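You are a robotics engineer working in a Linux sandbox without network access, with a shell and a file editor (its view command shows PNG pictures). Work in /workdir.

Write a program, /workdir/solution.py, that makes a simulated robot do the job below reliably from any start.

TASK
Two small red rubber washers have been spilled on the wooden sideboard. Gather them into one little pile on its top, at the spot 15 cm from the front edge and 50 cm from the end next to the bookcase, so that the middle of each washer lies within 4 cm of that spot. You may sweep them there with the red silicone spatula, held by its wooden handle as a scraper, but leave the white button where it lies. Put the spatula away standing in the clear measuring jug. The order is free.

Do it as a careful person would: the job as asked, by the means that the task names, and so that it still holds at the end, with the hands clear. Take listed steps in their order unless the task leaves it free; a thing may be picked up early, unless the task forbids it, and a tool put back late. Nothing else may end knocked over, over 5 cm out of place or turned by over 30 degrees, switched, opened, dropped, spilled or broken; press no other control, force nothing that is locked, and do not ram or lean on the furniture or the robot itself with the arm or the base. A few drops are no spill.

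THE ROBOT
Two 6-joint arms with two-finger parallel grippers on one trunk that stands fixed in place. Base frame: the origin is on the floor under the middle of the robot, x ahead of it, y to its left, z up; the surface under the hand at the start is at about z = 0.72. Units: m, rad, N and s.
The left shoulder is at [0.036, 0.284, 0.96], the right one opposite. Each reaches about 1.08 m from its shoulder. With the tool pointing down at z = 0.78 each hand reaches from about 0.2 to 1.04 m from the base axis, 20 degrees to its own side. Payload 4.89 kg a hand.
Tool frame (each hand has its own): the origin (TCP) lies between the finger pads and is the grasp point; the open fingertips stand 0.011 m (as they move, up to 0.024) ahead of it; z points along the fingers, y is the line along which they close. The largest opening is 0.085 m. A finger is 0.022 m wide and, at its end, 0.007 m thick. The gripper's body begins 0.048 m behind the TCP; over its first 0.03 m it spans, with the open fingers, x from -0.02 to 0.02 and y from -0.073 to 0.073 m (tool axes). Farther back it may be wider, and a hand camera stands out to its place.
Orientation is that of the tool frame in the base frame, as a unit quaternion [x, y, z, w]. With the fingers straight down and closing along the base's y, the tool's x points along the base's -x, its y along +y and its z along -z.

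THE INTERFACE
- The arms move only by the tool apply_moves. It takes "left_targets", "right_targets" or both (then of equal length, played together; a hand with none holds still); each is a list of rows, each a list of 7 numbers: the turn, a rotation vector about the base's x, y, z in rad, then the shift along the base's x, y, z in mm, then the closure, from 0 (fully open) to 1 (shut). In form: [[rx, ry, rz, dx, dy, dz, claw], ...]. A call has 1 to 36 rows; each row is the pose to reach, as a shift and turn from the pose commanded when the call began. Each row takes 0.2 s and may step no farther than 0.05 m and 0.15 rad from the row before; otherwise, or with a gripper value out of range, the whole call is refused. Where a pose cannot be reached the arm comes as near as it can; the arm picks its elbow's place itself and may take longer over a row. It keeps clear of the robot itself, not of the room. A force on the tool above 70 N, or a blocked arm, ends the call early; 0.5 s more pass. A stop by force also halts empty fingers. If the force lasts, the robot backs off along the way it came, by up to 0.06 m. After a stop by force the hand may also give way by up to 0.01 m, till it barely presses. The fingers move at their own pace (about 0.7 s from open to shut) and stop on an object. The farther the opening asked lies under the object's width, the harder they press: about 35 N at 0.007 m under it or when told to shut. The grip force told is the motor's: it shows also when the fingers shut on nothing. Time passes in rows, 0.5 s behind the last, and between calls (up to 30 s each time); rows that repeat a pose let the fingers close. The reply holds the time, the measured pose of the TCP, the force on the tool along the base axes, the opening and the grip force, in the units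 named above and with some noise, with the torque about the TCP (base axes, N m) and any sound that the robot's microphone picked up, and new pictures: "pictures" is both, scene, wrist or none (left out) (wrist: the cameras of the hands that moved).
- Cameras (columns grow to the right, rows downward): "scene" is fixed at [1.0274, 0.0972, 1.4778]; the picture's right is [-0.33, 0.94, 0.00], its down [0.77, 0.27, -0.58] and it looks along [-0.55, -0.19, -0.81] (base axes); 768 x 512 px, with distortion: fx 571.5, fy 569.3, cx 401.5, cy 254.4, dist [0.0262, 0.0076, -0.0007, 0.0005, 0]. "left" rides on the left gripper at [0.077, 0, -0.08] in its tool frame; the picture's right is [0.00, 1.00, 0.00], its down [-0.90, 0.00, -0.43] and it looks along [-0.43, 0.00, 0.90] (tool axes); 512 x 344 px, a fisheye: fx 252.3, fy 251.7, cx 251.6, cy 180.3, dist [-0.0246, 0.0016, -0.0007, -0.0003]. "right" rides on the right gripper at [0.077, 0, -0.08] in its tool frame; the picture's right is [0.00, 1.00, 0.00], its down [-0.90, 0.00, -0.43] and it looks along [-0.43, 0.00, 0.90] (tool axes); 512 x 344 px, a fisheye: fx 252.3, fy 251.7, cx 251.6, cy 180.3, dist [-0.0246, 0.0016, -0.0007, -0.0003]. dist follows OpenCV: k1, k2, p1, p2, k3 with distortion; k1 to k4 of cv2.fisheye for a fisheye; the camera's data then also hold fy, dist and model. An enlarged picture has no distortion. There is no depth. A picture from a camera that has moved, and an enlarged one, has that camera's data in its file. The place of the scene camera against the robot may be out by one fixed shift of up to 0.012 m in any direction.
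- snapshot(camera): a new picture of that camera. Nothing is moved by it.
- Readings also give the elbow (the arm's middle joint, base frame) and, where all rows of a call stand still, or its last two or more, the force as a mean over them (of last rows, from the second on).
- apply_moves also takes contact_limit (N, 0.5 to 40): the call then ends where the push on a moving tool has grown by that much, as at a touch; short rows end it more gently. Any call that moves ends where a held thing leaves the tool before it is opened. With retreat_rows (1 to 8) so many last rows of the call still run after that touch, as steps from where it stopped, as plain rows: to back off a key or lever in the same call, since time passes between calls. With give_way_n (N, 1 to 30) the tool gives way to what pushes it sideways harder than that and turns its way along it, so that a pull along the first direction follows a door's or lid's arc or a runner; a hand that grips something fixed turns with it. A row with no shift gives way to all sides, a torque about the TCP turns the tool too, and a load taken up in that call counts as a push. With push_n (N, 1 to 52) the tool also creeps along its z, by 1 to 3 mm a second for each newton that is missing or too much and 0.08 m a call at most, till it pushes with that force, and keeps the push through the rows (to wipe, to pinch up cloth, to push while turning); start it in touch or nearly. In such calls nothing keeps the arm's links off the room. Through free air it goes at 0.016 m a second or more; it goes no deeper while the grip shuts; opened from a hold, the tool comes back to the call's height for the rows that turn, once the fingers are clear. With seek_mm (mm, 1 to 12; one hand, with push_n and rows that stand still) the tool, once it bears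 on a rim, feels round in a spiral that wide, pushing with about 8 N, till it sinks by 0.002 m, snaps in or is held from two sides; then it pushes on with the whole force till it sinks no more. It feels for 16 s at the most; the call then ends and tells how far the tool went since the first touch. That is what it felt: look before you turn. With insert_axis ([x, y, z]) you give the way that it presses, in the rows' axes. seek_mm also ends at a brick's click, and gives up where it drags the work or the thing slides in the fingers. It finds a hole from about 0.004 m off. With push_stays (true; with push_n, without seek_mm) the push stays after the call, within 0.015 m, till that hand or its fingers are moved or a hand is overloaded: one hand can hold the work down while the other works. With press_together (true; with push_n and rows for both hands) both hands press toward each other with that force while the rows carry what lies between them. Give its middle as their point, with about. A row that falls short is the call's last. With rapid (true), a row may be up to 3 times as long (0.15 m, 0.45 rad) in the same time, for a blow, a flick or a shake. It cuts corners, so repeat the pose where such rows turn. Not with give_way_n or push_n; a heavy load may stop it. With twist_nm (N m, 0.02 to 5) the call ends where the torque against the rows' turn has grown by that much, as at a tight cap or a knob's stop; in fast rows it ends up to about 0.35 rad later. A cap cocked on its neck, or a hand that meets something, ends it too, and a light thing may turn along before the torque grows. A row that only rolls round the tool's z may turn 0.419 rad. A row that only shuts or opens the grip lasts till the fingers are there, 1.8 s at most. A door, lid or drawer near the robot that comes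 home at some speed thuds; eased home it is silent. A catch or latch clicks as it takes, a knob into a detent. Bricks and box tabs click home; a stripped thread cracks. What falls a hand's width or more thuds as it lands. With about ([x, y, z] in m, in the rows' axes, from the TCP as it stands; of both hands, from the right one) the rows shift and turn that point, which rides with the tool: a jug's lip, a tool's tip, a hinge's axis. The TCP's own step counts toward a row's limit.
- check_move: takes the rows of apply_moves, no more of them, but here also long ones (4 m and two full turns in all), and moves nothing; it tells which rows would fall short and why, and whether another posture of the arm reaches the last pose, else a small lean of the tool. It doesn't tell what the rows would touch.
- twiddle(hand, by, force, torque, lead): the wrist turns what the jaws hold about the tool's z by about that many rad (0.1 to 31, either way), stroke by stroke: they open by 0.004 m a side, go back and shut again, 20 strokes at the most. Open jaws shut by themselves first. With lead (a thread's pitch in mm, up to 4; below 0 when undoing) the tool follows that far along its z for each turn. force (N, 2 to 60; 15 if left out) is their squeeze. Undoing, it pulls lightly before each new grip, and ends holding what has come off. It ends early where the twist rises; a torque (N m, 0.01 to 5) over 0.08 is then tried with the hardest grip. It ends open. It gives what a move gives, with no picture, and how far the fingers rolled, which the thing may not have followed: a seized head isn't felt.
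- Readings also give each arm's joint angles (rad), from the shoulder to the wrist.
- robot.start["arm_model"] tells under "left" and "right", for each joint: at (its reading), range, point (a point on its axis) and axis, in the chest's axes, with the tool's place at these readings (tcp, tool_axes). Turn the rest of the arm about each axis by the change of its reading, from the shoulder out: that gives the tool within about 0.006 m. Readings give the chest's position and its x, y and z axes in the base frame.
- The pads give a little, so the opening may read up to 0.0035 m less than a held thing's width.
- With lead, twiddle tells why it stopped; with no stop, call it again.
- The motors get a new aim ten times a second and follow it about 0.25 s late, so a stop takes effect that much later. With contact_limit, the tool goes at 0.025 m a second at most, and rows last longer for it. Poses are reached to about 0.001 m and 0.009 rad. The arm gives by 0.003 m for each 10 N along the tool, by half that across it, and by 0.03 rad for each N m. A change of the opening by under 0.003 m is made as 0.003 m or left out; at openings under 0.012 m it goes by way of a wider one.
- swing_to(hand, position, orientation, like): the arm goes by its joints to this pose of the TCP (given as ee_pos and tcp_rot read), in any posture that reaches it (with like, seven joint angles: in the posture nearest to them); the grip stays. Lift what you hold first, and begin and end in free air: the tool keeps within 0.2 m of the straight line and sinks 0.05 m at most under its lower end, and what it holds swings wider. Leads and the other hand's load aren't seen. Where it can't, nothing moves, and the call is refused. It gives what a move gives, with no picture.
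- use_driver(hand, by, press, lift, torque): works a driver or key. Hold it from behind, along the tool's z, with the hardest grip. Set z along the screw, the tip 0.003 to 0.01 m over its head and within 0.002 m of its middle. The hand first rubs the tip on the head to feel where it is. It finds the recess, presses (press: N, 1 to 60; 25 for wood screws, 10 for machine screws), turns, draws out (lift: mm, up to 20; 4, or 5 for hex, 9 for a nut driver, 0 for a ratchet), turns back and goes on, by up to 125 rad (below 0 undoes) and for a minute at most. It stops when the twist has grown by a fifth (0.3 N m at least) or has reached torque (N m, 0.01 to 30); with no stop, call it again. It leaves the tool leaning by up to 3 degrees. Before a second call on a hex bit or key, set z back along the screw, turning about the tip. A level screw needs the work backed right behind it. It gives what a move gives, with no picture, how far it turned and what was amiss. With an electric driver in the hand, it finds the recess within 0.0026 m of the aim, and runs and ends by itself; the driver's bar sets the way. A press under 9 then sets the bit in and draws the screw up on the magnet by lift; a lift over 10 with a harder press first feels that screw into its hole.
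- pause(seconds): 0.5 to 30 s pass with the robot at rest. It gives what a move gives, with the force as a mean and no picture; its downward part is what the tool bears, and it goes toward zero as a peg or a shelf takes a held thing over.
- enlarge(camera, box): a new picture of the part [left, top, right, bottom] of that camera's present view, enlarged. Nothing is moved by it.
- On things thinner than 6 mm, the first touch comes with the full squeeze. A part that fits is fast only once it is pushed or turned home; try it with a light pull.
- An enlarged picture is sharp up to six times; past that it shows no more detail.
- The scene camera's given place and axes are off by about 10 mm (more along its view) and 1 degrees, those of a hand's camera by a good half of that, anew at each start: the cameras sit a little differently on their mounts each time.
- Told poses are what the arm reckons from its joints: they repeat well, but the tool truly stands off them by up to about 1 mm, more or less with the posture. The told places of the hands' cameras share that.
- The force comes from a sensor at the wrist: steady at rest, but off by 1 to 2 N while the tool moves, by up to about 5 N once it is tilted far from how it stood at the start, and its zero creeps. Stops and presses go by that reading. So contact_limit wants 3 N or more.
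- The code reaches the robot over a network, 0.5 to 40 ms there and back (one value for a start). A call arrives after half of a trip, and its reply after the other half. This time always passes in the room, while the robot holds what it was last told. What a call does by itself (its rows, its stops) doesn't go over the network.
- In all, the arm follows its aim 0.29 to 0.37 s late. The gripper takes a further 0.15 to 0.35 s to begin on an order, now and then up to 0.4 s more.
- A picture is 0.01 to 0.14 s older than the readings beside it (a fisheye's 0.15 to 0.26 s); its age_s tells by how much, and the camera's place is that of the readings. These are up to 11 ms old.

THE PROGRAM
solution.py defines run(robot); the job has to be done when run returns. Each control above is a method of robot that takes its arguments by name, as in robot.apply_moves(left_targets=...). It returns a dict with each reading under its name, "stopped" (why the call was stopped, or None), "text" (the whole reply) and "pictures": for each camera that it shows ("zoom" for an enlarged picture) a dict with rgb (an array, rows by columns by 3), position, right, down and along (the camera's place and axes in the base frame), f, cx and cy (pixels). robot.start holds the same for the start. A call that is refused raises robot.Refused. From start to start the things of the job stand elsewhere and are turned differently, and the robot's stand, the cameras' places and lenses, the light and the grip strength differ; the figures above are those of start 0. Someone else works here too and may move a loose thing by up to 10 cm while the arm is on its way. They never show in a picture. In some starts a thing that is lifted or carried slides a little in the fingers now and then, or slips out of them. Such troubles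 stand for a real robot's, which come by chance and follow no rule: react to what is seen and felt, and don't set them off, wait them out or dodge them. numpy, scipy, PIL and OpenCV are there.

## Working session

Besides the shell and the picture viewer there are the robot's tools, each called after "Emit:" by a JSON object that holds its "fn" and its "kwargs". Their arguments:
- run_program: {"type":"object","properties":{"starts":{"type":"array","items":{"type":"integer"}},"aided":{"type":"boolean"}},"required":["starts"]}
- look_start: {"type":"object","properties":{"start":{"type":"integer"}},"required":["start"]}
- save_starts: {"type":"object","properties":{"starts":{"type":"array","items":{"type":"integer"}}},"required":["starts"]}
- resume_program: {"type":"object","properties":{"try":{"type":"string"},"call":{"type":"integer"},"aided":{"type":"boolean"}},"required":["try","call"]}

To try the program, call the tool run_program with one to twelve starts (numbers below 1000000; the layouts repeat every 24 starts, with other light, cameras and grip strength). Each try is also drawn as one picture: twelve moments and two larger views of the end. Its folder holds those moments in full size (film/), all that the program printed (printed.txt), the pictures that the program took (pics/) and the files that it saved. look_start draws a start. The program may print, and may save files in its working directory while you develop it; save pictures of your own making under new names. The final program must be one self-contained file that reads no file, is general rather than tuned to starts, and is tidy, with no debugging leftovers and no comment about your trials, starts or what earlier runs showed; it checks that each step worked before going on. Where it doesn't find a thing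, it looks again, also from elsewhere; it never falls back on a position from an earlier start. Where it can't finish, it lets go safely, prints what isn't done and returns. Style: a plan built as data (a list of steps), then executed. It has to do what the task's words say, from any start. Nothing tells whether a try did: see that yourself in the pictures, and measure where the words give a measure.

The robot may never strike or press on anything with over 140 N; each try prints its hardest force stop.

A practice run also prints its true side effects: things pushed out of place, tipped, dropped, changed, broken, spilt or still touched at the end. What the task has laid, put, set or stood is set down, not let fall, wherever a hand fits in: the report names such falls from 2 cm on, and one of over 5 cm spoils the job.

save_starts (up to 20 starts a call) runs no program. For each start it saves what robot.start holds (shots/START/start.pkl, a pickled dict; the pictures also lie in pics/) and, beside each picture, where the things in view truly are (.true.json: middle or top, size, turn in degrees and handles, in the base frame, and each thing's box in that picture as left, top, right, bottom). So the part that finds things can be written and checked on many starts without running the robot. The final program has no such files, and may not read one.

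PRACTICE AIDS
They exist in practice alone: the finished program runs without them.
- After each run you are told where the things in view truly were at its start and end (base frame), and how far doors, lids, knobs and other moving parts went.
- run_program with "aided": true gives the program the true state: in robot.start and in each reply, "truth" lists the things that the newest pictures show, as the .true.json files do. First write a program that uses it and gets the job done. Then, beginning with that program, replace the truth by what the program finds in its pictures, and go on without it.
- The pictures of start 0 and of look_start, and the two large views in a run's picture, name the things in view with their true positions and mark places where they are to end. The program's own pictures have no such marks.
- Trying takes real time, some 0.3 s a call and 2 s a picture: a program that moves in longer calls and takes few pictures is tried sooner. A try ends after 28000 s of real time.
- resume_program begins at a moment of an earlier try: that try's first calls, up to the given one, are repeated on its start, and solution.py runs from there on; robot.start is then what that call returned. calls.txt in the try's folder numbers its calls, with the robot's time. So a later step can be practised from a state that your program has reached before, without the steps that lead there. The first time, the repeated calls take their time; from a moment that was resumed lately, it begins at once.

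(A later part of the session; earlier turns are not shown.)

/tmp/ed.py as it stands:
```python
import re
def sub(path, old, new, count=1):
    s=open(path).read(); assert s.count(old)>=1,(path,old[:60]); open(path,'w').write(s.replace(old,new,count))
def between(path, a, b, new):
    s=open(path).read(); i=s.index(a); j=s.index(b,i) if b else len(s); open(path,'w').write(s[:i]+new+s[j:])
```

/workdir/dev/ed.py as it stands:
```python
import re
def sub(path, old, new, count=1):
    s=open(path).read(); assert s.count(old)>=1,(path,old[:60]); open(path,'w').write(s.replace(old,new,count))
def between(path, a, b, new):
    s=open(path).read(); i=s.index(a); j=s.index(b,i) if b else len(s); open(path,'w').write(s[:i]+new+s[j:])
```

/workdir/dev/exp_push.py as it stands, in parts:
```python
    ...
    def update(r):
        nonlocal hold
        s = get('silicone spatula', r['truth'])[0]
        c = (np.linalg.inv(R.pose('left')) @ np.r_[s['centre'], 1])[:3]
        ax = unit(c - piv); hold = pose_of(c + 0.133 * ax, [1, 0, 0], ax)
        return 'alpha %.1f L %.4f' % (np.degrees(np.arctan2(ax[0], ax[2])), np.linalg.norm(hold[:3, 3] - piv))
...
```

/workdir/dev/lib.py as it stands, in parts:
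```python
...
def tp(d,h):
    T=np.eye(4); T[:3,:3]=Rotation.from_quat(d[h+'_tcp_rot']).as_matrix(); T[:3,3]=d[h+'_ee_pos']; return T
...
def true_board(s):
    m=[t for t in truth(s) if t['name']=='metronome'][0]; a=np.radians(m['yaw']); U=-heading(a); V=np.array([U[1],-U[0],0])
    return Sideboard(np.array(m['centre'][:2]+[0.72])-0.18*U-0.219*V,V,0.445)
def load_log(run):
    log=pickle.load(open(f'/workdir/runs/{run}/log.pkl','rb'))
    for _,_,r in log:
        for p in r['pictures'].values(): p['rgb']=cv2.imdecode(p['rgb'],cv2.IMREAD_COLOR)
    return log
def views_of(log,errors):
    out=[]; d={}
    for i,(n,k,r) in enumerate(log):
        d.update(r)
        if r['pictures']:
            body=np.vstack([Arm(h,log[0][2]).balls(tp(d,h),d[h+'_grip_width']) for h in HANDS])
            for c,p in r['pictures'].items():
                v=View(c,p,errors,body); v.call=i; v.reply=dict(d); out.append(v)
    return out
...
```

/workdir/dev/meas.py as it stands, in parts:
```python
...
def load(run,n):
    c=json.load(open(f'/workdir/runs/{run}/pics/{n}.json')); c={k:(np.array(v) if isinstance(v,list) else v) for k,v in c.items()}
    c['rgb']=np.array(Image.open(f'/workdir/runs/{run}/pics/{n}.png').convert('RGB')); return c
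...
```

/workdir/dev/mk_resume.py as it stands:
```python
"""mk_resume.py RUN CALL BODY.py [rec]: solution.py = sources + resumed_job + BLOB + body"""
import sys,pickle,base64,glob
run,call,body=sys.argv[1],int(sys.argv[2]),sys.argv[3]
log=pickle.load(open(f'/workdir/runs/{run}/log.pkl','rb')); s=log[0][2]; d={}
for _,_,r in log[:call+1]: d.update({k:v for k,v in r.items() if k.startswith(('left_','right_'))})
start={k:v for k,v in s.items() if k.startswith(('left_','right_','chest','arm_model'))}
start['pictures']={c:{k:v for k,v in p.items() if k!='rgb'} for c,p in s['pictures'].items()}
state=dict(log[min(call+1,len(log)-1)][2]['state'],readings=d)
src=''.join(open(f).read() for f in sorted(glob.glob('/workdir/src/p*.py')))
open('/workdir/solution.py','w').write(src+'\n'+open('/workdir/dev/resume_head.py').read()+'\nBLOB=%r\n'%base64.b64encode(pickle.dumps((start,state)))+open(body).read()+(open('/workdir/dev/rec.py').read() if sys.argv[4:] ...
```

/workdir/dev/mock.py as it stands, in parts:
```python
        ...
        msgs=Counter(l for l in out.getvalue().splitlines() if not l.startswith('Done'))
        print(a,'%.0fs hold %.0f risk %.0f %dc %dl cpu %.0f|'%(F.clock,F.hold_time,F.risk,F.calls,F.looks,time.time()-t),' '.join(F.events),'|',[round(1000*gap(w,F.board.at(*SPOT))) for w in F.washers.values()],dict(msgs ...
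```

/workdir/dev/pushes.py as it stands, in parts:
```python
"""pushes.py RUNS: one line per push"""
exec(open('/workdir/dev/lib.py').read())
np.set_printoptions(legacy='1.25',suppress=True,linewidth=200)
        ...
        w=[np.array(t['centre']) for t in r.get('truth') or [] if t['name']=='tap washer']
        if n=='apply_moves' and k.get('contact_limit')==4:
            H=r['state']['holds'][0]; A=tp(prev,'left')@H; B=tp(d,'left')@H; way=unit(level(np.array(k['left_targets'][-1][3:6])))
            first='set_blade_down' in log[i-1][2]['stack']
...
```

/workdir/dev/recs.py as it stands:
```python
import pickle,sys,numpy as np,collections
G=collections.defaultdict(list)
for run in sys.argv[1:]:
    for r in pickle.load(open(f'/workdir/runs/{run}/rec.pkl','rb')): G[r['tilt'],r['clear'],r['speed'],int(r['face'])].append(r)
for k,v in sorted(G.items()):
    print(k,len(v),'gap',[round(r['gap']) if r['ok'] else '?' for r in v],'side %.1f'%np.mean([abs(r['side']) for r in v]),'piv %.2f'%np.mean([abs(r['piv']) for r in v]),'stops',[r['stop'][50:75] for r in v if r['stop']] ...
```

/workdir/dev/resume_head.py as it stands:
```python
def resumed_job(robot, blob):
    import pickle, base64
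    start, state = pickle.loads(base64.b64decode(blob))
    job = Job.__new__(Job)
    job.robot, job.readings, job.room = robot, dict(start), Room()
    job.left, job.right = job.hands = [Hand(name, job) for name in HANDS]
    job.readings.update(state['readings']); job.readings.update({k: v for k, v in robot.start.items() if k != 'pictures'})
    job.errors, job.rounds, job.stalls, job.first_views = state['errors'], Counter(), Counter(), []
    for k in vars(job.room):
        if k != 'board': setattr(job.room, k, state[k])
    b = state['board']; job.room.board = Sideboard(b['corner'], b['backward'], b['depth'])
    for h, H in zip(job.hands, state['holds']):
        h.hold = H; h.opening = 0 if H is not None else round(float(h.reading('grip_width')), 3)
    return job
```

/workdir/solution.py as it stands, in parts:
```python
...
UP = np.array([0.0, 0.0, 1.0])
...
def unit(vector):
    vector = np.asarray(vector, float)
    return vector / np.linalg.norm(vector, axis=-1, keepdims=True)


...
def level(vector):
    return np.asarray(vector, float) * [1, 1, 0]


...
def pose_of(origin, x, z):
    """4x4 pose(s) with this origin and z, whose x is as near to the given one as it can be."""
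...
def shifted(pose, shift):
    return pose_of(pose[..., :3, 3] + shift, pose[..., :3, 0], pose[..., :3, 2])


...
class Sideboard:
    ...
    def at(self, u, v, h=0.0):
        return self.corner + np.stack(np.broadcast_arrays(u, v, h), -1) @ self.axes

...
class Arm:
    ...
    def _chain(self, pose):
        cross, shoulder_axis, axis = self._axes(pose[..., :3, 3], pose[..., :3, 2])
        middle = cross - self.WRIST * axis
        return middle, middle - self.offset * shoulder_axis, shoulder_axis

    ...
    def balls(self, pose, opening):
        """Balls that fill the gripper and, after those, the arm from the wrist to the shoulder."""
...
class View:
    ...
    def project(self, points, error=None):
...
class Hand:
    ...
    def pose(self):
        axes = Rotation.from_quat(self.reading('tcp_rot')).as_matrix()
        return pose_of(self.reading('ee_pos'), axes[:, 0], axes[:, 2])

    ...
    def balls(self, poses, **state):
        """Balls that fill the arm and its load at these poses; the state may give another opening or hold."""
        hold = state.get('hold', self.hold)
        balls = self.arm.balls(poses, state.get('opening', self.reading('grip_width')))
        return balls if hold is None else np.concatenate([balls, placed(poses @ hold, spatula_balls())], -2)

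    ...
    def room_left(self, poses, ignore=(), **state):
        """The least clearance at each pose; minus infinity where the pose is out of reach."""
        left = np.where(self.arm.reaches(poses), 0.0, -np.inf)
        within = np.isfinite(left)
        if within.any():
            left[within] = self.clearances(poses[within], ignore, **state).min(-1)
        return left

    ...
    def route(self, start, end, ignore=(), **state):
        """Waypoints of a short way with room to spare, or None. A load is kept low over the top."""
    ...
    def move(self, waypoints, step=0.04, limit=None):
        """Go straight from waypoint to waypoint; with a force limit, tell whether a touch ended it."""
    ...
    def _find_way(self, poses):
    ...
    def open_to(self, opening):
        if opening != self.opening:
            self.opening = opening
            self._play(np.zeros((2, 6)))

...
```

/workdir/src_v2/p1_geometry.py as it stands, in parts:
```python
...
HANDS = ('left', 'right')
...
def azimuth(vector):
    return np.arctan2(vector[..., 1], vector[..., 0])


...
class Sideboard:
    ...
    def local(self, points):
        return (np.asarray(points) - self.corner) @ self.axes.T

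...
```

Emit:
{"fn": "run_program", "kwargs": {"starts": [39,41,42,43,44,45,46,47,51,52], "aided": true}}

```text
start 39: the program ran to its end; ended at 554 s after 387 calls; force stops 0; side effects: none; picture: runs/016_start39/film.png
truly, at the start (base frame, m): tap washer middle [0.558, -0.193, 0.722], turned -141.0 degrees; teak sideboard top top [0.935, -0.016, 0.72], turned -135.0 degrees; tap washer middle [0.809, 0.058, 0.722], turned 106.0 degrees; silicone spatula middle [0.739, -0.08, 0.726], turned -44.0 degrees; metronome rod middle [0.451, -0.409, 0.855], turned to 0.0 degrees (shut -32.0, open 32.0); metronome catch middle [0.445, -0.403, 0.782], slid to 0.0 (shut 0.0, open 0.04); metronome middle [0.495, -0.453, 0.825], turned -135.0 degrees; metronome key middle [0.441, -0.507, 0.75], turned to 0.0 degrees (shut 0.0, open 360.0); coat button middle [0.688, -0.373, 0.722], turned 45.0 degrees; top teak sideboard drawer middle [0.516, -0.342, 0.597], slid to 0.0 (shut 0.0, open 0.338)
truly, at the end (base frame, m): tap washer middle [0.626, -0.17, 0.722], turned -142.0 degrees; teak sideboard top top [0.935, -0.016, 0.72], turned -135.0 degrees; tap washer middle [0.807, 0.057, 0.722], turned 107.0 degrees; silicone spatula middle [0.94, -0.01, 0.85], turned 5.0 degrees
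truly, parts that move: metronome rod turns from -32 (shut) to 32 (open) degrees: 0 at the start, 0 to 0 on the way, 0 at the end; metronome catch slides from 0 (shut) to 40 (open) mm: 0 at the start, 0 to 0 on the way, 0 at the end; metronome key turns from 0 (shut) to 360 (open) degrees: 0 at the start, 0 to 0 on the way, 0 at the end; top teak sideboard drawer slides from 0 (shut) to 338 (open) mm: 0 at the start, 0 to 0 on the way, 0 at the end; record player tone arm turns from 0 (shut) to 44 (open) degrees: 0 at the start, 0 to 0 on the way, 0 at the end; right teak sideboard door turns from 0 (shut) to 108 (open) degrees: 0 at the start, 0 to 0 on the way, 0 at the end
 something above the top.
Trying to sweep the washers together at the spot: the blade met something above the top.
Trying to sweep the washers together at the spot: the blade met something above the top.
Trying to sweep the washers together at the spot: the blade met something above the top.
Trying to sweep the washers together at the spot: the blade met something above the top.
Trying to sweep the washers together at the spot: the blade met something above the top.
Trying to sweep the washers together at the spot: the blade met something above the top.
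Trying to sweep the washers together at the spot: the blade met something above the top.
Trying to sweep the washers together at the spot: the blade met something above the top.
Trying to sweep the washers together at the spot: the blade met something above the top.
Trying to sweep the washers together at the spot: the blade met something above the top.
Trying to sweep the washers together at the spot: the blade met something above the top.
Trying to sweep the washers together at the spot: the blade met something above the top.
Trying to sweep the washers together at the spot: the blade met something above the top.
Trying to sweep the washers together at the spot: the blade met something above the top.
Trying to sweep the washers together at the spot: the blade met something above the top.
Trying to sweep the washers together at the spot: the blade met something above the top.
Trying to sweep the washers together at the spot: the blade met something above the top.
Trying to sweep the washers together at the spot: the blade met something above the top.
Trying to sweep the washers together at the spot: the blade met something above the top.
Trying to sweep the washers together at the spot: the blade met something above the top.
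Trying to sweep the washers together at the spot: the blade met something above the top.
Trying to sweep the washers together at the spot: the blade met something above the top.
Trying to sweep the washers together at the spot: the blade met something above the top.
Trying to stand the spatula in the jug: the blade did not come to the floor of the jug.
Trying to stand the spatula in the jug: the spatula slipped out of the fingers.
Trying to take the spatula by its handle: the spatula slipped out of the fingers.
Trying to stand the spatula in the jug: the spatula is not where it was.
Not done: the washers lie at the spot
Not done: the spatula stands in the jug
Done: the hands are clear

start 41: the program ran to its end; ended at 169 s after 89 calls; force stops 0; side effects: none; picture: runs/016_start41/film.png
truly, at the start (base frame, m): tap washer middle [0.533, -0.233, 0.722], turned -46.0 degrees; teak sideboard top top [0.971, 0.019, 0.72], turned -135.0 degrees; tap washer middle [0.701, -0.054, 0.722], turned 162.0 degrees; silicone spatula middle [0.769, -0.014, 0.726], turned 132.0 degrees; water jug top [1.009, 0.058, 0.724], turned -152.0 degrees; metronome rod middle [0.486, -0.373, 0.855], turned to 0.0 degrees (shut -32.0, open 32.0); metronome middle [0.53, -0.417, 0.825], turned -135.0 degrees; coat button middle [0.704, -0.357, 0.722], turned 45.0 degrees; metronome catch middle [0.481, -0.368, 0.782], slid to 0.0 (shut 0.0, open 0.04); top teak sideboard drawer middle [0.551, -0.306, 0.597], slid to 0.0 (shut 0.0, open 0.338)
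truly, at the end (base frame, m): tap washer middle [0.707, -0.149, 0.722], turned -38.0 degrees; teak sideboard top top [0.971, 0.019, 0.72], turned -135.0 degrees; tap washer middle [0.723, -0.131, 0.722], turned 168.0 degrees; silicone spatula middle [0.982, 0.091, 0.846], turned -53.0 degrees; water jug top [1.009, 0.059, 0.724], turned -152.0 degrees; book middle [0.338, -0.687, 1.216], turned -135.0 degrees
truly, parts that move: metronome rod turns from -32 (shut) to 32 (open) degrees: 0 at the start, 0 to 0 on the way, 0 at the end; metronome catch slides from 0 (shut) to 40 (open) mm: 0 at the start, 0 to 0 on the way, 0 at the end; top teak sideboard drawer slides from 0 (shut) to 338 (open) mm: 0 at the start, 0 to 0 on the way, 0 at the end; record player tone arm turns from 0 (shut) to 44 (open) degrees: 0 at the start, 0 to 0 on the way, 0 at the end; right teak sideboard door turns from 0 (shut) to 108 (open) degrees: 0 at the start, 0 to 0 on the way, 0 at the end; metronome key turns from 0 (shut) to 360 (open) degrees: 0 at the start, 0 to 0 on the way, 0 at the end
Done: the washers lie at the spot
Done: the spatula stands in the jug
Done: the hands are clear

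start 42: the program ran to its end; ended at 485 s after 227 calls; force stops 0; side effects: none; picture: runs/016_start42/film.png
truly, at the start (base frame, m): tap washer middle [0.568, -0.188, 0.722], turned 7.0 degrees; teak sideboard top top [1.006, 0.054, 0.72], turned -135.0 degrees; tap washer middle [0.778, 0.035, 0.722], turned 139.0 degrees; silicone spatula middle [0.935, -0.012, 0.726], turned -147.0 degrees; water jug top [1.062, 0.242, 0.724], turned 144.0 degrees; metronome rod middle [0.522, -0.338, 0.855], turned to 0.0 degrees (shut -32.0, open 32.0); metronome middle [0.566, -0.382, 0.825], turned -135.0 degrees; metronome catch middle [0.516, -0.332, 0.782], slid to 0.0 (shut 0.0, open 0.04); metronome key middle [0.512, -0.436, 0.75], turned to 0.0 degrees (shut 0.0, open 360.0); coat button middle [0.831, -0.23, 0.722], turned 45.0 degrees; top teak sideboard drawer middle [0.587, -0.271, 0.597], slid to 0.0 (shut 0.0, open 0.338)
truly, at the end (base frame, m): tap washer middle [0.725, -0.101, 0.722], turned 7.0 degrees; teak sideboard top top [1.006, 0.054, 0.72], turned -135.0 degrees; tap washer middle [0.755, -0.103, 0.722], turned 148.0 degrees; silicone spatula middle [1.029, 0.218, 0.843], turned 35.0 degrees; water jug top [1.062, 0.242, 0.724], turned 144.0 degrees; book middle [0.374, -0.651, 1.216], turned -135.0 degrees; book middle [0.364, -0.675, 1.215], turned -135.0 degrees; book middle [0.346, -0.685, 1.219], turned -135.0 degrees
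truly, parts that move: metronome rod turns from -32 (shut) to 32 (open) degrees: 0 at the start, 0 to 0 on the way, 0 at the end; metronome catch slides from 0 (shut) to 40 (open) mm: 0 at the start, 0 to 0 on the way, 0 at the end; metronome key turns from 0 (shut) to 360 (open) degrees: 0 at the start, 0 to 0 on the way, 0 at the end; top teak sideboard drawer slides from 0 (shut) to 338 (open) mm: 0 at the start, 0 to 0 on the way, 0 at the end; record player tone arm turns from 0 (shut) to 44 (open) degrees: 0 at the start, 0 to 0 on the way, 0 at the end; right teak sideboard door turns from 0 (shut) to 108 (open) degrees: 0 at the start, 0 to 0 on the way, 0 at the end
Trying to stand the spatula in the jug: the spatula slipped out of the fingers.
Trying to take the spatula by its handle: the spatula slipped out of the fingers.
Done: the washers lie at the spot
Done: the spatula stands in the jug
Done: the hands are clear

start 43: the program ran to its end; ended at 180 s after 92 calls; force stops 0; side effects: none; picture: runs/016_start43/film.png
truly, at the start (base frame, m): tap washer middle [0.522, -0.236, 0.722], turned -63.0 degrees; teak sideboard top top [1.006, 0.054, 0.72], turned -135.0 degrees; tap washer middle [0.765, 0.004, 0.722], turned 67.0 degrees; silicone spatula middle [0.94, 0.139, 0.726], turned -56.0 degrees; metronome rod middle [0.522, -0.338, 0.855], turned to 0.0 degrees (shut -32.0, open 32.0); metronome middle [0.566, -0.382, 0.825], turned -135.0 degrees; metronome catch middle [0.516, -0.332, 0.782], slid to 0.0 (shut 0.0, open 0.04); coat button middle [0.826, -0.235, 0.722], turned 45.0 degrees; top teak sideboard drawer middle [0.587, -0.271, 0.597], slid to 0.0 (shut 0.0, open 0.338); measuring jug middle [1.08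, 0.238, 0.792], turned -16.0 degrees
truly, at the end (base frame, m): tap washer middle [0.723, -0.101, 0.722], turned -51.0 degrees; teak sideboard top top [1.006, 0.054, 0.72], turned -135.0 degrees; tap washer middle [0.758, -0.101, 0.722], turned 67.0 degrees; silicone spatula middle [1.043, 0.276, 0.843], turned -54.0 degrees; book middle [0.374, -0.651, 1.216], turned -135.0 degrees; book middle [0.364, -0.675, 1.215], turned -135.0 degrees; book middle [0.346, -0.685, 1.219], turned -135.0 degrees
truly, parts that move: metronome rod turns from -32 (shut) to 32 (open) degrees: 0 at the start, 0 to 0 on the way, 0 at the end; metronome catch slides from 0 (shut) to 40 (open) mm: 0 at the start, 0 to 0 on the way, 0 at the end; top teak sideboard drawer slides from 0 (shut) to 338 (open) mm: 0 at the start, 0 to 0 on the way, 0 at the end; record player tone arm turns from 0 (shut) to 44 (open) degrees: 0 at the start, 0 to 0 on the way, 0 at the end; metronome key turns from 0 (shut) to 360 (open) degrees: 0 at the start, 0 to 0 on the way, 0 at the end; right teak sideboard door turns from 0 (shut) to 108 (open) degrees: 0 at the start, 0 to 0 on the way, 0 at the end; record player platter turns from 0 (shut) to 360 (open) degrees: 0 at the start, 0 to 0 on the way, 0 at the end
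Done: the washers lie at the spot
Done: the spatula stands in the jug
Done: the hands are clear

start 44: the program ran to its end; ended at 205 s after 95 calls; force stops 0; side effects: tap washer tipped; picture: runs/016_start44/film.png
truly, at the start (base frame, m): tap washer middle [0.505, -0.274, 0.722], turned -40.0 degrees; teak sideboard top top [0.971, 0.019, 0.72], turned -135.0 degrees; tap washer middle [0.683, -0.085, 0.722], turned -67.0 degrees; silicone spatula middle [0.782, -0.201, 0.726], turned -131.0 degrees; water jug top [1.049, 0.21, 0.724], turned 154.0 degrees; metronome rod middle [0.486, -0.373, 0.855], turned to 0.0 degrees (shut -32.0, open 32.0); metronome middle [0.53, -0.417, 0.825], turned -135.0 degrees; metronome catch middle [0.481, -0.368, 0.782], slid to 0.0 (shut 0.0, open 0.04); coat button middle [0.651, -0.41, 0.722], turned 45.0 degrees; top teak sideboard drawer middle [0.551, -0.306, 0.597], slid to 0.0 (shut 0.0, open 0.338)
truly, at the end (base frame, m): tap washer middle [0.705, -0.163, 0.722], turned -105.0 degrees; teak sideboard top top [0.971, 0.019, 0.72], turned -135.0 degrees; tap washer middle [0.73, -0.148, 0.722], turned -73.0 degrees; silicone spatula middle [1.028, 0.244, 0.844], turned -57.0 degrees; book middle [0.338, -0.687, 1.216], turned -135.0 degrees
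truly, parts that move: metronome rod turns from -32 (shut) to 32 (open) degrees: 0 at the start, 0 to 0 on the way, 0 at the end; metronome catch slides from 0 (shut) to 40 (open) mm: 0 at the start, 0 to 0 on the way, 0 at the end; top teak sideboard drawer slides from 0 (shut) to 338 (open) mm: 0 at the start, 0 to 0 on the way, 0 at the end; record player tone arm turns from 0 (shut) to 44 (open) degrees: 0 at the start, 0 to 0 on the way, 0 at the end; metronome key turns from 0 (shut) to 360 (open) degrees: 0 at the start, 0 to 0 on the way, 0 at the end; middle teak sideboard drawer slides from 0 (shut) to 338 (open) mm: 0 at the start, 0 to 0 on the way, 0 at the end; record player platter turns from 0 (shut) to 360 (open) degrees: 0 at the start, 0 to 0 on the way, 0 at the end
Done: the washers lie at the spot
Done: the spatula stands in the jug
Done: the hands are clear

start 45: the program ran to its end; ended at 170 s after 104 calls; force stops 0; side effects: bowl scraper on the floor; picture: runs/016_start45/film.png
truly, at the start (base frame, m): tap washer middle [0.536, 0.202, 0.722], turned 153.0 degrees; teak sideboard top top [0.673, 0.7, 0.72], turned -90.0 degrees; tap washer middle [0.554, 0.301, 0.722], turned 145.0 degrees; silicone spatula middle [0.536, 0.579, 0.726], turned -139.0 degrees; water jug top [0.796, 0.743, 0.724], turned -64.0 degrees; metronome rod middle [0.608, 0.08, 0.855], turned to 0.0 degrees (shut -32.0, open 32.0); metronome catch middle [0.6, 0.08, 0.782], slid to 0.0 (shut 0.0, open 0.04); metronome middle [0.67, 0.08, 0.825], turned -90.0 degrees; metronome key middle [0.67, 0.004, 0.75], turned to 0.0 degrees (shut 0.0, open 360.0); coat button middle [0.75, 0.209, 0.722], turned 90.0 degrees; top teak sideboard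 drawer middle [0.606, 0.173, 0.597], slid to 0.0 (shut 0.0, open 0.338)
truly, at the end (base frame, m): tap washer middle [0.536, 0.202, 0.722], turned 153.0 degrees; teak sideboard top top [0.673, 0.7, 0.72], turned -90.0 degrees; tap washer middle [0.554, 0.301, 0.722], turned 145.0 degrees; silicone spatula middle [0.466, 0.599, 0.007], turned 35.0 degrees; water jug top [0.796, 0.743, 0.724], turned -64.0 degrees; book middle [0.725, -0.246, 1.216], turned -90.0 degrees; book middle [0.729, -0.29, 1.219], turned -90.0 degrees; book middle [0.735, -0.269, 1.215], turned -90.0 degrees; book middle [0.732, -0.218, 1.221], turned -90.0 degrees; book middle [0.729, -0.346, 1.208], turned -90.0 degrees; book middle [0.734, -0.314, 1.21], turned -90.0 degrees; book middle [0.728, -0.38, 1.218], turned -90.0 degrees; book middle [0.731, -0.406, 1.21], turned -90.0 degrees; book middle [0.728, -0.43, 1.212], turned -90.0 degrees; book middle [0.729, -0.453, 1.215], turned -90.0 degrees; book middle [0.727, -0.536, 1.215], turned -90.0 degrees
truly, parts that move: metronome rod turns from -32 (shut) to 32 (open) degrees: 0 at the start, 0 to 0 on the way, 0 at the end; metronome catch slides from 0 (shut) to 40 (open) mm: 0 at the start, 0 to 0 on the way, 0 at the end; metronome key turns from 0 (shut) to 360 (open) degrees: 0 at the start, 0 to 0 on the way, 0 at the end; top teak sideboard drawer slides from 0 (shut) to 338 (open) mm: 0 at the start, 0 to 0 on the way, 0 at the end; right teak sideboard door turns from 0 (shut) to 108 (open) degrees: 0 at the start, 0 to 0 on the way, 0 at the end; record player tone arm turns from 0 (shut) to 44 (open) degrees: 0 at the start, 0 to 0 on the way, 0 at the end
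Trying to experiment: the spatula slipped out of the fingers.
Not done: the washers lie at the spot
Not done: the spatula stands in the jug
Done: the hands are clear

start 46: the program ran to its end; ended at 285 s after 144 calls; force stops 0; side effects: none; picture: runs/016_start46/film.png
truly, at the start (base frame, m): tap washer middle [0.347, -0.456, 0.722], turned 109.0 degrees; teak sideboard top top [0.971, 0.019, 0.72], turned -135.0 degrees; tap washer middle [0.626, -0.15, 0.722], turned -26.0 degrees; silicone spatula middle [0.851, -0.178, 0.726], turned 81.0 degrees; water jug top [1.024, 0.044, 0.724], turned -118.0 degrees; metronome rod middle [0.486, -0.373, 0.855], turned to 0.0 degrees (shut -32.0, open 32.0); metronome catch middle [0.481, -0.368, 0.782], slid to 0.0 (shut 0.0, open 0.04); metronome middle [0.53, -0.417, 0.825], turned -135.0 degrees; metronome key middle [0.476, -0.471, 0.75], turned to 0.0 degrees (shut 0.0, open 360.0); coat button middle [0.691, -0.369, 0.722], turned 45.0 degrees; top teak sideboard drawer middle [0.551, -0.306, 0.597], slid to 0.0 (shut 0.0, open 0.338); measuring jug middle [1.017, 0.031, 0.792], turned -118.0 degrees
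truly, at the end (base frame, m): tap washer middle [0.701, -0.152, 0.722], turned 106.0 degrees; teak sideboard top top [0.971, 0.019, 0.72], turned -135.0 degrees; tap washer middle [0.707, -0.129, 0.722], turned -25.0 degrees; silicone spatula middle [0.997, 0.079, 0.847], turned -51.0 degrees; water jug top [1.024, 0.044, 0.724], turned -118.0 degrees; book middle [0.338, -0.687, 1.216], turned -135.0 degrees
truly, parts that move: metronome rod turns from -32 (shut) to 32 (open) degrees: 0 at the start, 0 to 0 on the way, 0 at the end; metronome catch slides from 0 (shut) to 40 (open) mm: 0 at the start, 0 to 0 on the way, 0 at the end; metronome key turns from 0 (shut) to 360 (open) degrees: 0 at the start, 0 to 0 on the way, 0 at the end; top teak sideboard drawer slides from 0 (shut) to 338 (open) mm: 0 at the start, 0 to 0 on the way, 0 at the end; record player tone arm turns from 0 (shut) to 44 (open) degrees: 0 at the start, 0 to 0 on the way, 0 at the end; right teak sideboard door turns from 0 (shut) to 108 (open) degrees: 0 at the start, 0 to 0 on the way, 0 at the end; middle teak sideboard drawer slides from 0 (shut) to 338 (open) mm: 0 at the start, 0 to 0 on the way, 0 at the end
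Trying to experiment: the spatula slipped out of the fingers.
Done: the washers lie at the spot
Done: the spatula stands in the jug
Done: the hands are clear

start 47: the program ran to its end; ended at 216 s after 116 calls; force stops 0; side effects: tap washer tipped; picture: runs/016_start47/film.png
truly, at the start (base frame, m): tap washer middle [0.549, -0.229, 0.722], turned 45.0 degrees; teak sideboard top top [1.042, 0.09, 0.72], turned -135.0 degrees; tap washer middle [0.762, -0.016, 0.722], turned 45.0 degrees; silicone spatula middle [0.714, -0.093, 0.726], turned 130.0 degrees; water jug top [0.934, 0.153, 0.724], turned 34.0 degrees; metronome rod middle [0.557, -0.303, 0.855], turned to 0.0 degrees (shut -32.0, open 32.0); metronome middle [0.601, -0.347, 0.825], turned -135.0 degrees; metronome catch middle [0.551, -0.297, 0.782], slid to 0.0 (shut 0.0, open 0.04); coat button middle [0.747, -0.313, 0.722], turned 45.0 degrees; metronome key middle [0.547, -0.401, 0.75], turned to 0.0 degrees (shut 0.0, open 360.0); top teak sideboard drawer middle [0.622, -0.236, 0.597], slid to 0.0 (shut 0.0, open 0.338); measuring jug middle [0.946, 0.161, 0.792], turned 34.0 degrees
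truly, at the end (base frame, m): tap washer middle [0.767, -0.081, 0.722], turned -162.0 degrees; teak sideboard top top [1.042, 0.09, 0.72], turned -135.0 degrees; tap washer middle [0.784, -0.062, 0.722], turned 46.0 degrees; silicone spatula middle [0.925, 0.194, 0.845], turned -78.0 degrees; book middle [0.434, -0.602, 1.221], turned -135.0 degrees; book middle [0.409, -0.616, 1.216], turned -135.0 degrees; book middle [0.399, -0.639, 1.215], turned -135.0 degrees; book middle [0.381, -0.65, 1.219], turned -135.0 degrees; book middle [0.368, -0.67, 1.21], turned -135.0 degrees; book middle [0.341, -0.69, 1.208], turned -135.0 degrees
truly, parts that move: metronome rod turns from -32 (shut) to 32 (open) degrees: 0 at the start, 0 to 0 on the way, 0 at the end; metronome catch slides from 0 (shut) to 40 (open) mm: 0 at the start, 0 to 0 on the way, 0 at the end; metronome key turns from 0 (shut) to 360 (open) degrees: 0 at the start, 0 to 0 on the way, 0 at the end; top teak sideboard drawer slides from 0 (shut) to 338 (open) mm: 0 at the start, 0 to 0 on the way, 0 at the end; middle teak sideboard drawer slides from 0 (shut) to 338 (open) mm: 0 at the start, 0 to 0 on the way, 0 at the end; record player tone arm turns from 0 (shut) to 44 (open) degrees: 0 at the start, 0 to 0 on the way, 0 at the end
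Trying to stand the spatula in the jug: the spatula is not where it was.
Done: the washers lie at the spot
Done: the spatula stands in the jug
Done: the hands are clear

start 51: the program ran to its end; ended at 482 s after 255 calls; force stops 0; side effects: bowl scraper on the floor; picture: runs/016_start51/film.png
truly, at the start (base frame, m): tap washer middle [0.364, -0.415, 0.722], turned -102.0 degrees; teak sideboard top top [0.971, 0.019, 0.72], turned -135.0 degrees; tap washer middle [0.626, -0.173, 0.722], turned -67.0 degrees; silicone spatula middle [0.737, -0.072, 0.726], turned 134.0 degrees; water jug top [1.051, 0.141, 0.724], turned -151.0 degrees; metronome rod middle [0.486, -0.373, 0.855], turned to 0.0 degrees (shut -32.0, open 32.0); metronome middle [0.53, -0.417, 0.825], turned -135.0 degrees; metronome catch middle [0.481, -0.368, 0.782], slid to 0.0 (shut 0.0, open 0.04); metronome key middle [0.476, -0.471, 0.75], turned to 0.0 degrees (shut 0.0, open 360.0); coat button middle [0.668, -0.393, 0.722], turned 45.0 degrees; top teak sideboard drawer middle [0.551, -0.306, 0.597], slid to 0.0 (shut 0.0, open 0.338)
truly, at the end (base frame, m): tap washer middle [0.42, -0.337, 0.722], turned -101.0 degrees; teak sideboard top top [0.971, 0.019, 0.72], turned -135.0 degrees; tap washer middle [0.722, -0.135, 0.722], turned -81.0 degrees; silicone spatula middle [-0.771, -0.457, 0.006], turned 154.0 degrees; water jug top [1.051, 0.141, 0.724], turned -151.0 degrees; book middle [0.338, -0.687, 1.216], turned -135.0 degrees
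truly, parts that move: metronome rod turns from -32 (shut) to 32 (open) degrees: 0 at the start, 0 to 0 on the way, 0 at the end; metronome catch slides from 0 (shut) to 40 (open) mm: 0 at the start, 0 to 0 on the way, 0 at the end; metronome key turns from 0 (shut) to 360 (open) degrees: 0 at the start, 0 to 0 on the way, 0 at the end; top teak sideboard drawer slides from 0 (shut) to 338 (open) mm: 0 at the start, 0 to 0 on the way, 0 at the end; record player tone arm turns from 0 (shut) to 44 (open) degrees: 0 at the start, 0 to 0 on the way, 0 at the end; right teak sideboard door turns from 0 (shut) to 108 (open) degrees: 0 at the start, 0 to 0 on the way, 0 at the end; middle teak sideboard drawer slides from 0 (shut) to 338 (open) mm: 0 at the start, 0 to 0 on the way, 0 at the end
Trying to sweep the washers together at the spot: the spatula slipped out of the fingers.
Not done: the washers lie at the spot
Not done: the spatula stands in the jug
Done: the hands are clear

start 52: the program ran to its end; ended at 366 s after 203 calls; force stops 0; side effects: none; picture: runs/016_start52/film.png
truly, at the start (base frame, m): tap washer middle [0.56, -0.209, 0.722], turned 129.0 degrees; teak sideboard top top [0.971, 0.019, 0.72], turned -135.0 degrees; tap washer middle [0.756, 0.015, 0.722], turned -46.0 degrees; silicone spatula middle [0.919, -0.095, 0.726], turned -166.0 degrees; water jug top [1.0, 0.229, 0.724], turned 86.0 degrees; metronome rod middle [0.486, -0.373, 0.855], turned to 0.0 degrees (shut -32.0, open 32.0); metronome catch middle [0.481, -0.368, 0.782], slid to 0.0 (shut 0.0, open 0.04); metronome middle [0.53, -0.417, 0.825], turned -135.0 degrees; metronome key middle [0.476, -0.471, 0.75], turned to 0.0 degrees (shut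 0.0, open 360.0); top teak sideboard drawer middle [0.551, -0.306, 0.597], slid to 0.0 (shut 0.0, open 0.338); coat button middle [0.803, -0.257, 0.722], turned 45.0 degrees
truly, at the end (base frame, m): tap washer middle [0.702, -0.138, 0.722], turned 130.0 degrees; teak sideboard top top [0.971, 0.019, 0.72], turned -135.0 degrees; tap washer middle [0.724, -0.122, 0.722], turned -28.0 degrees; silicone spatula middle [0.963, 0.205, 0.848], turned 31.0 degrees; water jug top [1.0, 0.229, 0.724], turned 86.0 degrees; book middle [0.338, -0.687, 1.216], turned -135.0 degrees
truly, parts that move: metronome rod turns from -32 (shut) to 32 (open) degrees: 0 at the start, 0 to 0 on the way, 0 at the end; metronome catch slides from 0 (shut) to 40 (open) mm: 0 at the start, 0 to 0 on the way, 0 at the end; metronome key turns from 0 (shut) to 360 (open) degrees: 0 at the start, 0 to 0 on the way, 0 at the end; top teak sideboard drawer slides from 0 (shut) to 338 (open) mm: 0 at the start, 0 to 0 on the way, 0 at the end; record player tone arm turns from 0 (shut) to 44 (open) degrees: 0 at the start, 0 to 0 on the way, 0 at the end; right teak sideboard door turns from 0 (shut) to 108 (open) degrees: 0 at the start, 0 to 0 on the way, 0 at the end; middle teak sideboard drawer slides from 0 (shut) to 338 (open) mm: 0 at the start, 0 to 0 on the way, 0 at the end
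Trying to take the spatula by its handle: the spatula slipped out of the fingers.
Done: the washers lie at the spot
Done: the spatula stands in the jug
Done: the hands are clear
```

```bash
cd /workdir; python dev/recs.py $(cd runs; ls -d 016_*) | cut -c1-330
cat > dev/slips.py <<'EOF'
"""slips.py RUNS: pose at each slip and where the spatula ended"""
exec(open('/workdir/dev/lib.py').read())
np.set_printoptions(legacy='1.25',suppress=True,linewidth=200)
for run in sys.argv[1:]:
    log=pickle.load(open(f'/workdir/runs/{run}/log.pkl','rb')); T=true_board(int(run.split('start')[1])); d={}; hold=0; ev=[]
    for i,(n,k,r) in enumerate(log):
        prev=dict(d); d.update(r)
        if n!='apply_moves': continue
        h='left' if 'left_targets' in k else 'right'; H=r['state']['holds'][HANDS.index(h)]
        if H is None: continue
        hold+=d['clock']-prev['clock']
        if d[h+'_grip_width']<.01:
            S=tp(d,h)@H; nxt=next((t for _,_,q in log[i+1:] for t in q.get('truth') or [] if t['name']=='silicone spatula'),None)
            ev.append('  %d %s t%.0f held%.0f tip%s axis%s -> %s yaw %s'%(i,'>'.join(x[:9] for x in r['stack'] if x!='move'),d['clock'],hold,(1000*T.local(S[:3,3])).round().astype(int),(T.axes@S[:3,2]).round(2),nxt and (1000*T.local(nxt['centre'])).round().astype(int),nxt and round((nxt['yaw']-np.degrees(azimuth(T.along))+180)%360-180)))
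    print(run,'hold %.0f'%hold); print('\n'.join(ev)) if ev else None
EOF
python dev/slips.py $(cd runs; ls -d 011_start13 012_start13 013_start32 016_*)
```

```text
(-6, 0.3, (25, 4), 1) 20 gap [15, 14, 13, 7, 16, 12, -16, 16, 13, 1, 14, 5, 14, 0, -6, -13, 15, -12, 15, -31] side 2.4 piv 1.71 stops []
(11, 0.2, (25, 4), 1) 9 gap [34, 22, 24, 21, 15, 19, 21, 20, 19] side 1.4 piv 0.61 stops ['ol changed by as much as ', 'ol changed by as much as ', 'ol changed by as much as ', 'ol changed by as much as ', 'ol changed by as much as ', 'l changed by as much as w']
(11, 0.7, (8, 4), 1) 18 gap [25, 16, 15, 15, 13, 16, 12, 15, 24, 16, 16, 41, 16, 16, 17, 15, 16, 18] side 1.3 piv 0.30 stops ['ol changed by as much as ']
(11, 0.7, (25, 0), 1) 11 gap [16, 20, -31, 23, 20, 21, 15, -35, -35, -36, -35] side 1.9 piv 0.89 stops []
(11, 0.7, (25, 4), 1) 10 gap [24, 17, 19, 26, -36, -35, -36, -23, 34, 21] side 1.2 piv 0.29 stops ['l changed by as much as w']
(11, 0.7, (75, 0), 1) 15 gap [29, 30, 43, 22, 30, 22, 30, 30, 23, 17, 17, 16, 17, 18, 16] side 2.9 piv 1.48 stops []
011_start13 hold 249
  87 sweep>make_stro t212 held148 tip[374 150   4] axis[ 0.19  0.02 -0.98] -> [211 121   7] yaw -10
  128 sweep>make_stro>travel t298 held197 tip[384 152  26] axis[ 0.19  0.01 -0.98] -> [229 129   6] yaw -8
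  156 take_spat>pick_up t351 held209 tip[332 172  55] axis[-0.31  0.95 -0.  ] -> [374  44   7] yaw -108
  184 stand_in_>travel t416 held249 tip[679  95 173] axis[ 0.07  0.09 -0.99] -> [ 972 -901 -702] yaw -104
012_start13 hold 96
013_start32 hold 102
  56 sweep t130 held51 tip[449 114   0] axis[ 0.16  0.11 -0.98] -> [321  15   6] yaw -40
016_start39 hold 324
  24 take_spat>pick_up t49 held1 tip[618 262  42] axis[0.03 1.   0.  ] -> [615 124   7] yaw -88
  38 take_spat>lay_down>travel t76 held4 tip[626 181  41] axis[-0.  1. -0.] -> [624  44   6] yaw -91
  281 stand_in_ t384 held295 tip[848 260  80] axis[ 0.12  0.32 -0.94] -> [755 116   8] yaw -113
  307 take_spat>pick_up t428 held304 tip[699 180  42] axis[-0.  1.  0.] -> [699  42   7] yaw -90
016_start41 hold 94
016_start42 hold 353
  188 stand_in_>travel t412 held330 tip[696 187  85] axis[ 0.06  0.18 -0.98] -> [768 113   7] yaw -163
  200 take_spat>lay_down>travel t433 held334 tip[646 184  42] axis[-0.1  1.   0. ] -> [691  56   7] yaw -114
016_start43 hold 101
016_start44 hold 116
016_start45 hold 15
  38 experimen>travel t76 held15 tip[622 169  42] axis[-0.15  0.47 -0.87] -> [ 699   15 -713] yaw -55
016_start46 hold 165
  45 experimen t100 held27 tip[436  98   1] axis[ 0.17  0.08 -0.98] -> [295  26   7] yaw -37
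016_start47 hold 121
016_start51 hold 317
  190 sweep>travel t392 held317 tip[131  80  23] axis[ 0.19  0.03 -0.98] -> [-758 -687 -673] yaw 111
016_start52 hold 259
  25 take_spat>lay_down>travel t54 held5 tip[566 195  42] axis[-0.15  0.99  0.01] -> [604  92   6] yaw -115
```

```bash
cd /workdir; python - <<'EOF'
import pickle,numpy as np
for s in(44,47):
    print(s,[(r['tilt'],r['clear'],r['speed'],round(r['gap'])) for r in pickle.load(open(f'runs/016_start{s}/rec.pkl','rb'))])
    log=pickle.load(open(f'runs/016_start{s}/log.pkl','rb')); last={}
    for i,(n,k,r) in enumerate(log):
        w=[(tuple(t['centre']),t.get('yaw')) for t in r.get('truth') or [] if t['name']=='tap washer']
        new=[x for x in w if x not in last]
        if new: print('  ',i,r['stack'][:1],new)
        last.update({x:1 for x in w})
print([t for t in log[0][2]['truth'] if t['name']=='tap washer'][0])
EOF
python dev/pushes.py 016_start44 016_start47 | cut -c1-130
```

```text
44 [(11, 0.7, (8, 4), 15), (11, 0.7, (8, 4), 24), (11, 0.7, (8, 4), 16)]
   0 [] [((0.505, -0.274, 0.722), -40.0), ((0.683, -0.085, 0.722), -67.0)]
   45 ['experiment'] [((0.674, -0.121, 0.722), -76.0)]
   46 ['experiment'] [((0.67, -0.133, 0.722), -77.0)]
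   48 ['experiment'] [((0.66, -0.18, 0.722), -71.0)]
   49 ['experiment'] [((0.658, -0.192, 0.722), -72.0)]
   51 ['experiment'] [((0.647, -0.24, 0.722), -72.0)]
   59 ['sweep'] [((0.688, -0.191, 0.722), -72.0)]
   62 ['sweep'] [((0.73, -0.148, 0.722), -73.0)]
   70 ['sweep'] [((0.576, -0.229, 0.722), -102.0)]
   76 ['sweep'] [((0.705, -0.163, 0.722), -105.0)]
47 [(11, 0.7, (25, 4), 24), (11, 0.7, (25, 4), 17), (11, 0.7, (25, 4), 19), (11, 0.7, (25, 4), 26)]
   0 [] [((0.549, -0.229, 0.722), 45.0), ((0.762, -0.016, 0.722), 45.0)]
   43 ['experiment'] [((0.749, -0.072, 0.722), 47.0)]
   45 ['experiment'] [((0.74, -0.123, 0.722), 46.0)]
   47 ['experiment'] [((0.74, -0.128, 0.722), 46.0)]
   53 ['experiment'] [((0.724, -0.184, 0.722), 43.0)]
   60 ['sweep'] [((0.752, -0.125, 0.722), 43.0)]
   63 ['sweep'] [((0.781, -0.064, 0.722), 43.0)]
   71 ['sweep'] [((0.633, -0.175, 0.722), 43.0)]
   74 ['sweep'] [((0.701, -0.127, 0.722), 44.0)]
   82 ['sweep'] [((0.767, -0.081, 0.722), -162.0), ((0.784, -0.062, 0.722), 46.0)]
{'name': 'tap washer', 'centre': [0.549, -0.229, 0.722], 'size': [0.024, 0.024, 0.004], 'yaw': 45.0, 'tilt': 0, 'foot_top_z': [0.72, 0.724]}
44 45 F tilt 11 b len 51 before  28/ -1 after  27/ -4 F [-0.6  0.6 -1.5] dz 0.5 
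44 46   tilt 11 b len 13 before  15/ -2 after  14/ -4 F [0.2 0.5 1.1] dz 0.3 
44 48   tilt 10 b len 42 before  15/ -3 after  33/  4 F [0.6 0.2 0. ] dz 0.2 
44 49   tilt 11 b len  8 before  21/ -1 after  25/ -0 F [ 0.3 -0.7 -1. ] dz -0.2 
44 51   tilt 11 b len 51 before  24/  0 after  22/ -2 F [-0.9  0.6  1.4] dz -0.3 
44 52   tilt 11 b len  8 before  22/ -1 after  14/ -1 F [ 0.5 -0.2 -1.2] dz 0.5 
44 59 F tilt 11 f len 76 before  28/ -1 after  15/ -7 F [ 0.4 -0.5 -0.6] dz 0.9 
44 62   tilt 11 f len 60 before  14/-10 after  11/-27 F [-0.6  0.1  0. ] dz -0.3 
44 70 F tilt 11 f len 91 before  27/  2 after  20/ -0 F [ 0.5  0.8 -0.6] dz 0.3 
44 73   tilt 10 f len 87 before  24/ -1 after  81/-18 F [-1.1 -0.2 -0.3] dz 0.6 
44 76   tilt 10 f len 76 before -62/  7 after   3/-28 F [ 0.3 -0.3  0.3] dz -0.6 
47 43 F tilt 11 b len 62 before  26/ -1 after  22/ -0 F [ 0.3  0.9 -1.3] dz 0.3 
47 45   tilt 11 b len 59 before  24/  0 after  16/  3 F [-0.2 -0.2  0.4] dz 0.0 
47 47   tilt 10 b len  5 before  17/  2 after  18/  0 F [-0.4 -1.  -0.2] dz 0.2 : the force on the tool changed by as much as w
47 53 F tilt 11 b len 64 before  29/  0 after  23/  0 F [ 0.1  0.4 -1. ] dz 0.7 
47 60 F tilt  5 f len 72 before  20/ -1 after  13/ -1 F [-0.1 -0.6 -1.2] dz 0.8 
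47 63   tilt  5 f len 69 before  16/ -1 after  14/ -2 F [-0.5  0.   0.4] dz -0.4 
47 71 F tilt  5 f len100 before  24/  1 after  23/  4 F [-1.7  0.1 -1.2] dz 0.1 
47 74   tilt  4 f len 98 before  26/  4 after  11/ 11 F [ 0.8 -0.2 -0.5] dz 0.7 
47 82 F tilt 11 f len 97 before  27/  2 after  10/  7 F [-0.5  0.  -0.7] dz 0.7 
```

```bash
cd /workdir && cat > dev/exp_side.py <<'EOF'
def side_pose(job):
    b,R,L=job.room.board,job.right,job.left; best=None
    LB=L.balls(L.pose)
    for roll in np.radians(np.arange(0,360,30)):
        for v in(-.02,-.05,-.08,-.12):
            c=b.at(.465,v,.008); z=unit(b.at(.44,.12,.002)-c); x=np.cos(roll)*np.cross(z,UP)+np.sin(roll)*UP
            T=pose_of(c,x,z)@np.linalg.inv(R.camera); B=R.balls(T,opening=.085)
            ap=(cdist(B[:,:3],LB[:,:3])-B[:,3:]-LB[:,3]).min(); rl=R.room_left(T[None])[0]
            if min(ap-.02,rl)>.005 and (best is None or v>best[0]): best=(v,T,ap,rl,roll)
    return best
def run(robot):
    job=resumed_job(robot,BLOB); L,R=job.left,job.right; b=job.room.board
    v,T,*_=side_pose(job); R.open_to(.085); keep=L.arm.parked; now=L.pose; L.arm.parked=lambda:now; R._find_way(T); L.arm.parked=keep
    view=job.view('right'); way=unit(level(job.room.washers[max(job.room.washers,key=lambda n:b.local(job.room.washers[n])[0])]-L.tip))
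    def shot():
        p=view.project((level(L.tip)+.01*way+.725*UP)[None])[0]; x,y=int(p[0]),int(p[1])
        robot.enlarge(camera='right',box=[x-42,y-42,x+42,y+42])
    shot(); L.move(shifted(L.pose,.0007*UP)); shot()
    for d in(.008,.004,.003,.003,.003,.01,.01,.01,.01,.01):
        L.move(shifted(L.pose,d*way),.005,limit=4); print(job.readings['stopped'],L.pose[2,3],job.readings['left_force']); shot()
EOF
python dev/mk_resume.py 013_start27 43 dev/exp_side.py && python -c "
exec(open('solution.py').read())
class R: start={}
job=resumed_job(R,BLOB); s=side_pose(job); print(s[0],s[2:],job.room.board.local(s[1][:3,3]))
now=job.left.pose; job.left.arm.parked=lambda:now; print(job.right.route(job.right.pose,s[1]) is not None)"
```

```text
-0.08 (np.float64(0.043102052009994), np.float64(0.02857162100435241), np.float64(3.141592653589793)) [0.45173217 0.02595417 0.04018663]
True
```

Emit:
{"fn": "resume_program", "kwargs": {"try": "013_start27", "call": 43}}

```text
start 27: the program crashed; ended at 93 s after 1 calls; force stops 0; side effects: bowl scraper is still touched; picture: runs/017_start27/film.png
truly, at the start (base frame, m): tap washer middle [0.364, -0.415, 0.722], turned -102.0 degrees; teak sideboard top top [0.971, 0.019, 0.72], turned -135.0 degrees; tap washer middle [0.626, -0.173, 0.722], turned -67.0 degrees; silicone spatula middle [0.737, -0.072, 0.726], turned 133.0 degrees; water jug top [1.051, 0.141, 0.724], turned -151.0 degrees; metronome rod middle [0.486, -0.373, 0.855], turned to 0.0 degrees (shut -32.0, open 32.0); metronome middle [0.53, -0.417, 0.825], turned -135.0 degrees; coat button middle [0.667, -0.393, 0.722], turned 45.0 degrees; metronome catch middle [0.481, -0.368, 0.782], slid to 0.0 (shut 0.0, open 0.04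); top teak sideboard drawer middle [0.551, -0.306, 0.597], slid to 0.0 (shut 0.0, open 0.338)
truly, at the end (base frame, m): tap washer middle [0.364, -0.415, 0.722], turned -102.0 degrees; teak sideboard top top [0.971, 0.019, 0.72], turned -135.0 degrees; tap washer middle [0.626, -0.173, 0.722], turned -67.0 degrees; silicone spatula middle [0.576, -0.191, 0.851], turned 21.0 degrees; water jug top [1.051, 0.141, 0.724], turned -151.0 degrees; metronome rod middle [0.486, -0.373, 0.855], turned to 0.0 degrees (shut -32.0, open 32.0); metronome catch middle [0.481, -0.368, 0.782], slid to 0.0 (shut 0.0, open 0.04); top teak sideboard drawer middle [0.551, -0.306, 0.597], slid to 0.0 (shut 0.0, open 0.338); metronome middle [0.53, -0.417, 0.825], turned -135.0 degrees; coat button middle [0.667, -0.393, 0.722], turned 45.0 degrees; middle teak sideboard drawer middle [0.551, -0.306, 0.431], slid to 0.0 (shut 0.0, open 0.338)
truly, parts that move: metronome rod turns from -32 (shut) to 32 (open) degrees: 0 at the start, 0 to 0 on the way, 0 at the end; metronome catch slides from 0 (shut) to 40 (open) mm: 0 at the start, 0 to 0 on the way, 0 at the end; top teak sideboard drawer slides from 0 (shut) to 338 (open) mm: 0 at the start, 0 to 0 on the way, 0 at the end; metronome key turns from 0 (shut) to 360 (open) degrees: 0 at the start, 0 to 0 on the way, 0 at the end; middle teak sideboard drawer slides from 0 (shut) to 338 (open) mm: 0 at the start, 0 to 0 on the way, 0 at the end
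Traceback (most recent call last):
  File "solution.py", line 1666, in run
    v,T,*_=side_pose(job); R.open_to(.085); keep=L.arm.parked; now=L.pose; L.arm.parked=lambda:now; R._find_way(T); L.arm.parked=keep
                                                                                                    ~~~~~~~~~~~^^^
  File "solution.py", line 974, in _find_way
    self.move(waypoints)
    ~~~~~~~~~^^^^^^^^^^^
  File "solution.py", line 960, in move
    raise Setback(f'the {self.name} arm did not get through: {stopped}')
<run_path>.Setback: the right arm did not get through: None
```

```bash
cd /workdir && python - <<'EOF'
exec(open('dev/ed.py').read())
sub('dev/exp_side.py',"R._find_way(T); L.arm.parked=keep\n","""
    for k in range(3):
        try: R._find_way(T); break
        except Setback as e: print(e,b.local(R.pose[:3,3]),R.pose[:3,2],job.readings['right_joint angles'],job.readings['text'][-300:])
""")
EOF
python dev/mk_resume.py 013_start27 43 dev/exp_side.py && python -c "
exec(open('solution.py').read())
class R: start={}
job=resumed_job(R,BLOB); s=side_pose(job); A=job.right.arm
now=job.left.pose; job.left.arm.parked=lambda:now; w=job.right.route(job.right.pose,s[1]); print(len(w),A.roll(w),A.roll(job.right.pose)); print(np.sum(s[1][:3,2]*A._chain(s[1])[2]))"
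```

```text
3 [0.8125731  1.70726971 1.6406536 ] 0.0008574918864529546
-0.8885777013383382
```

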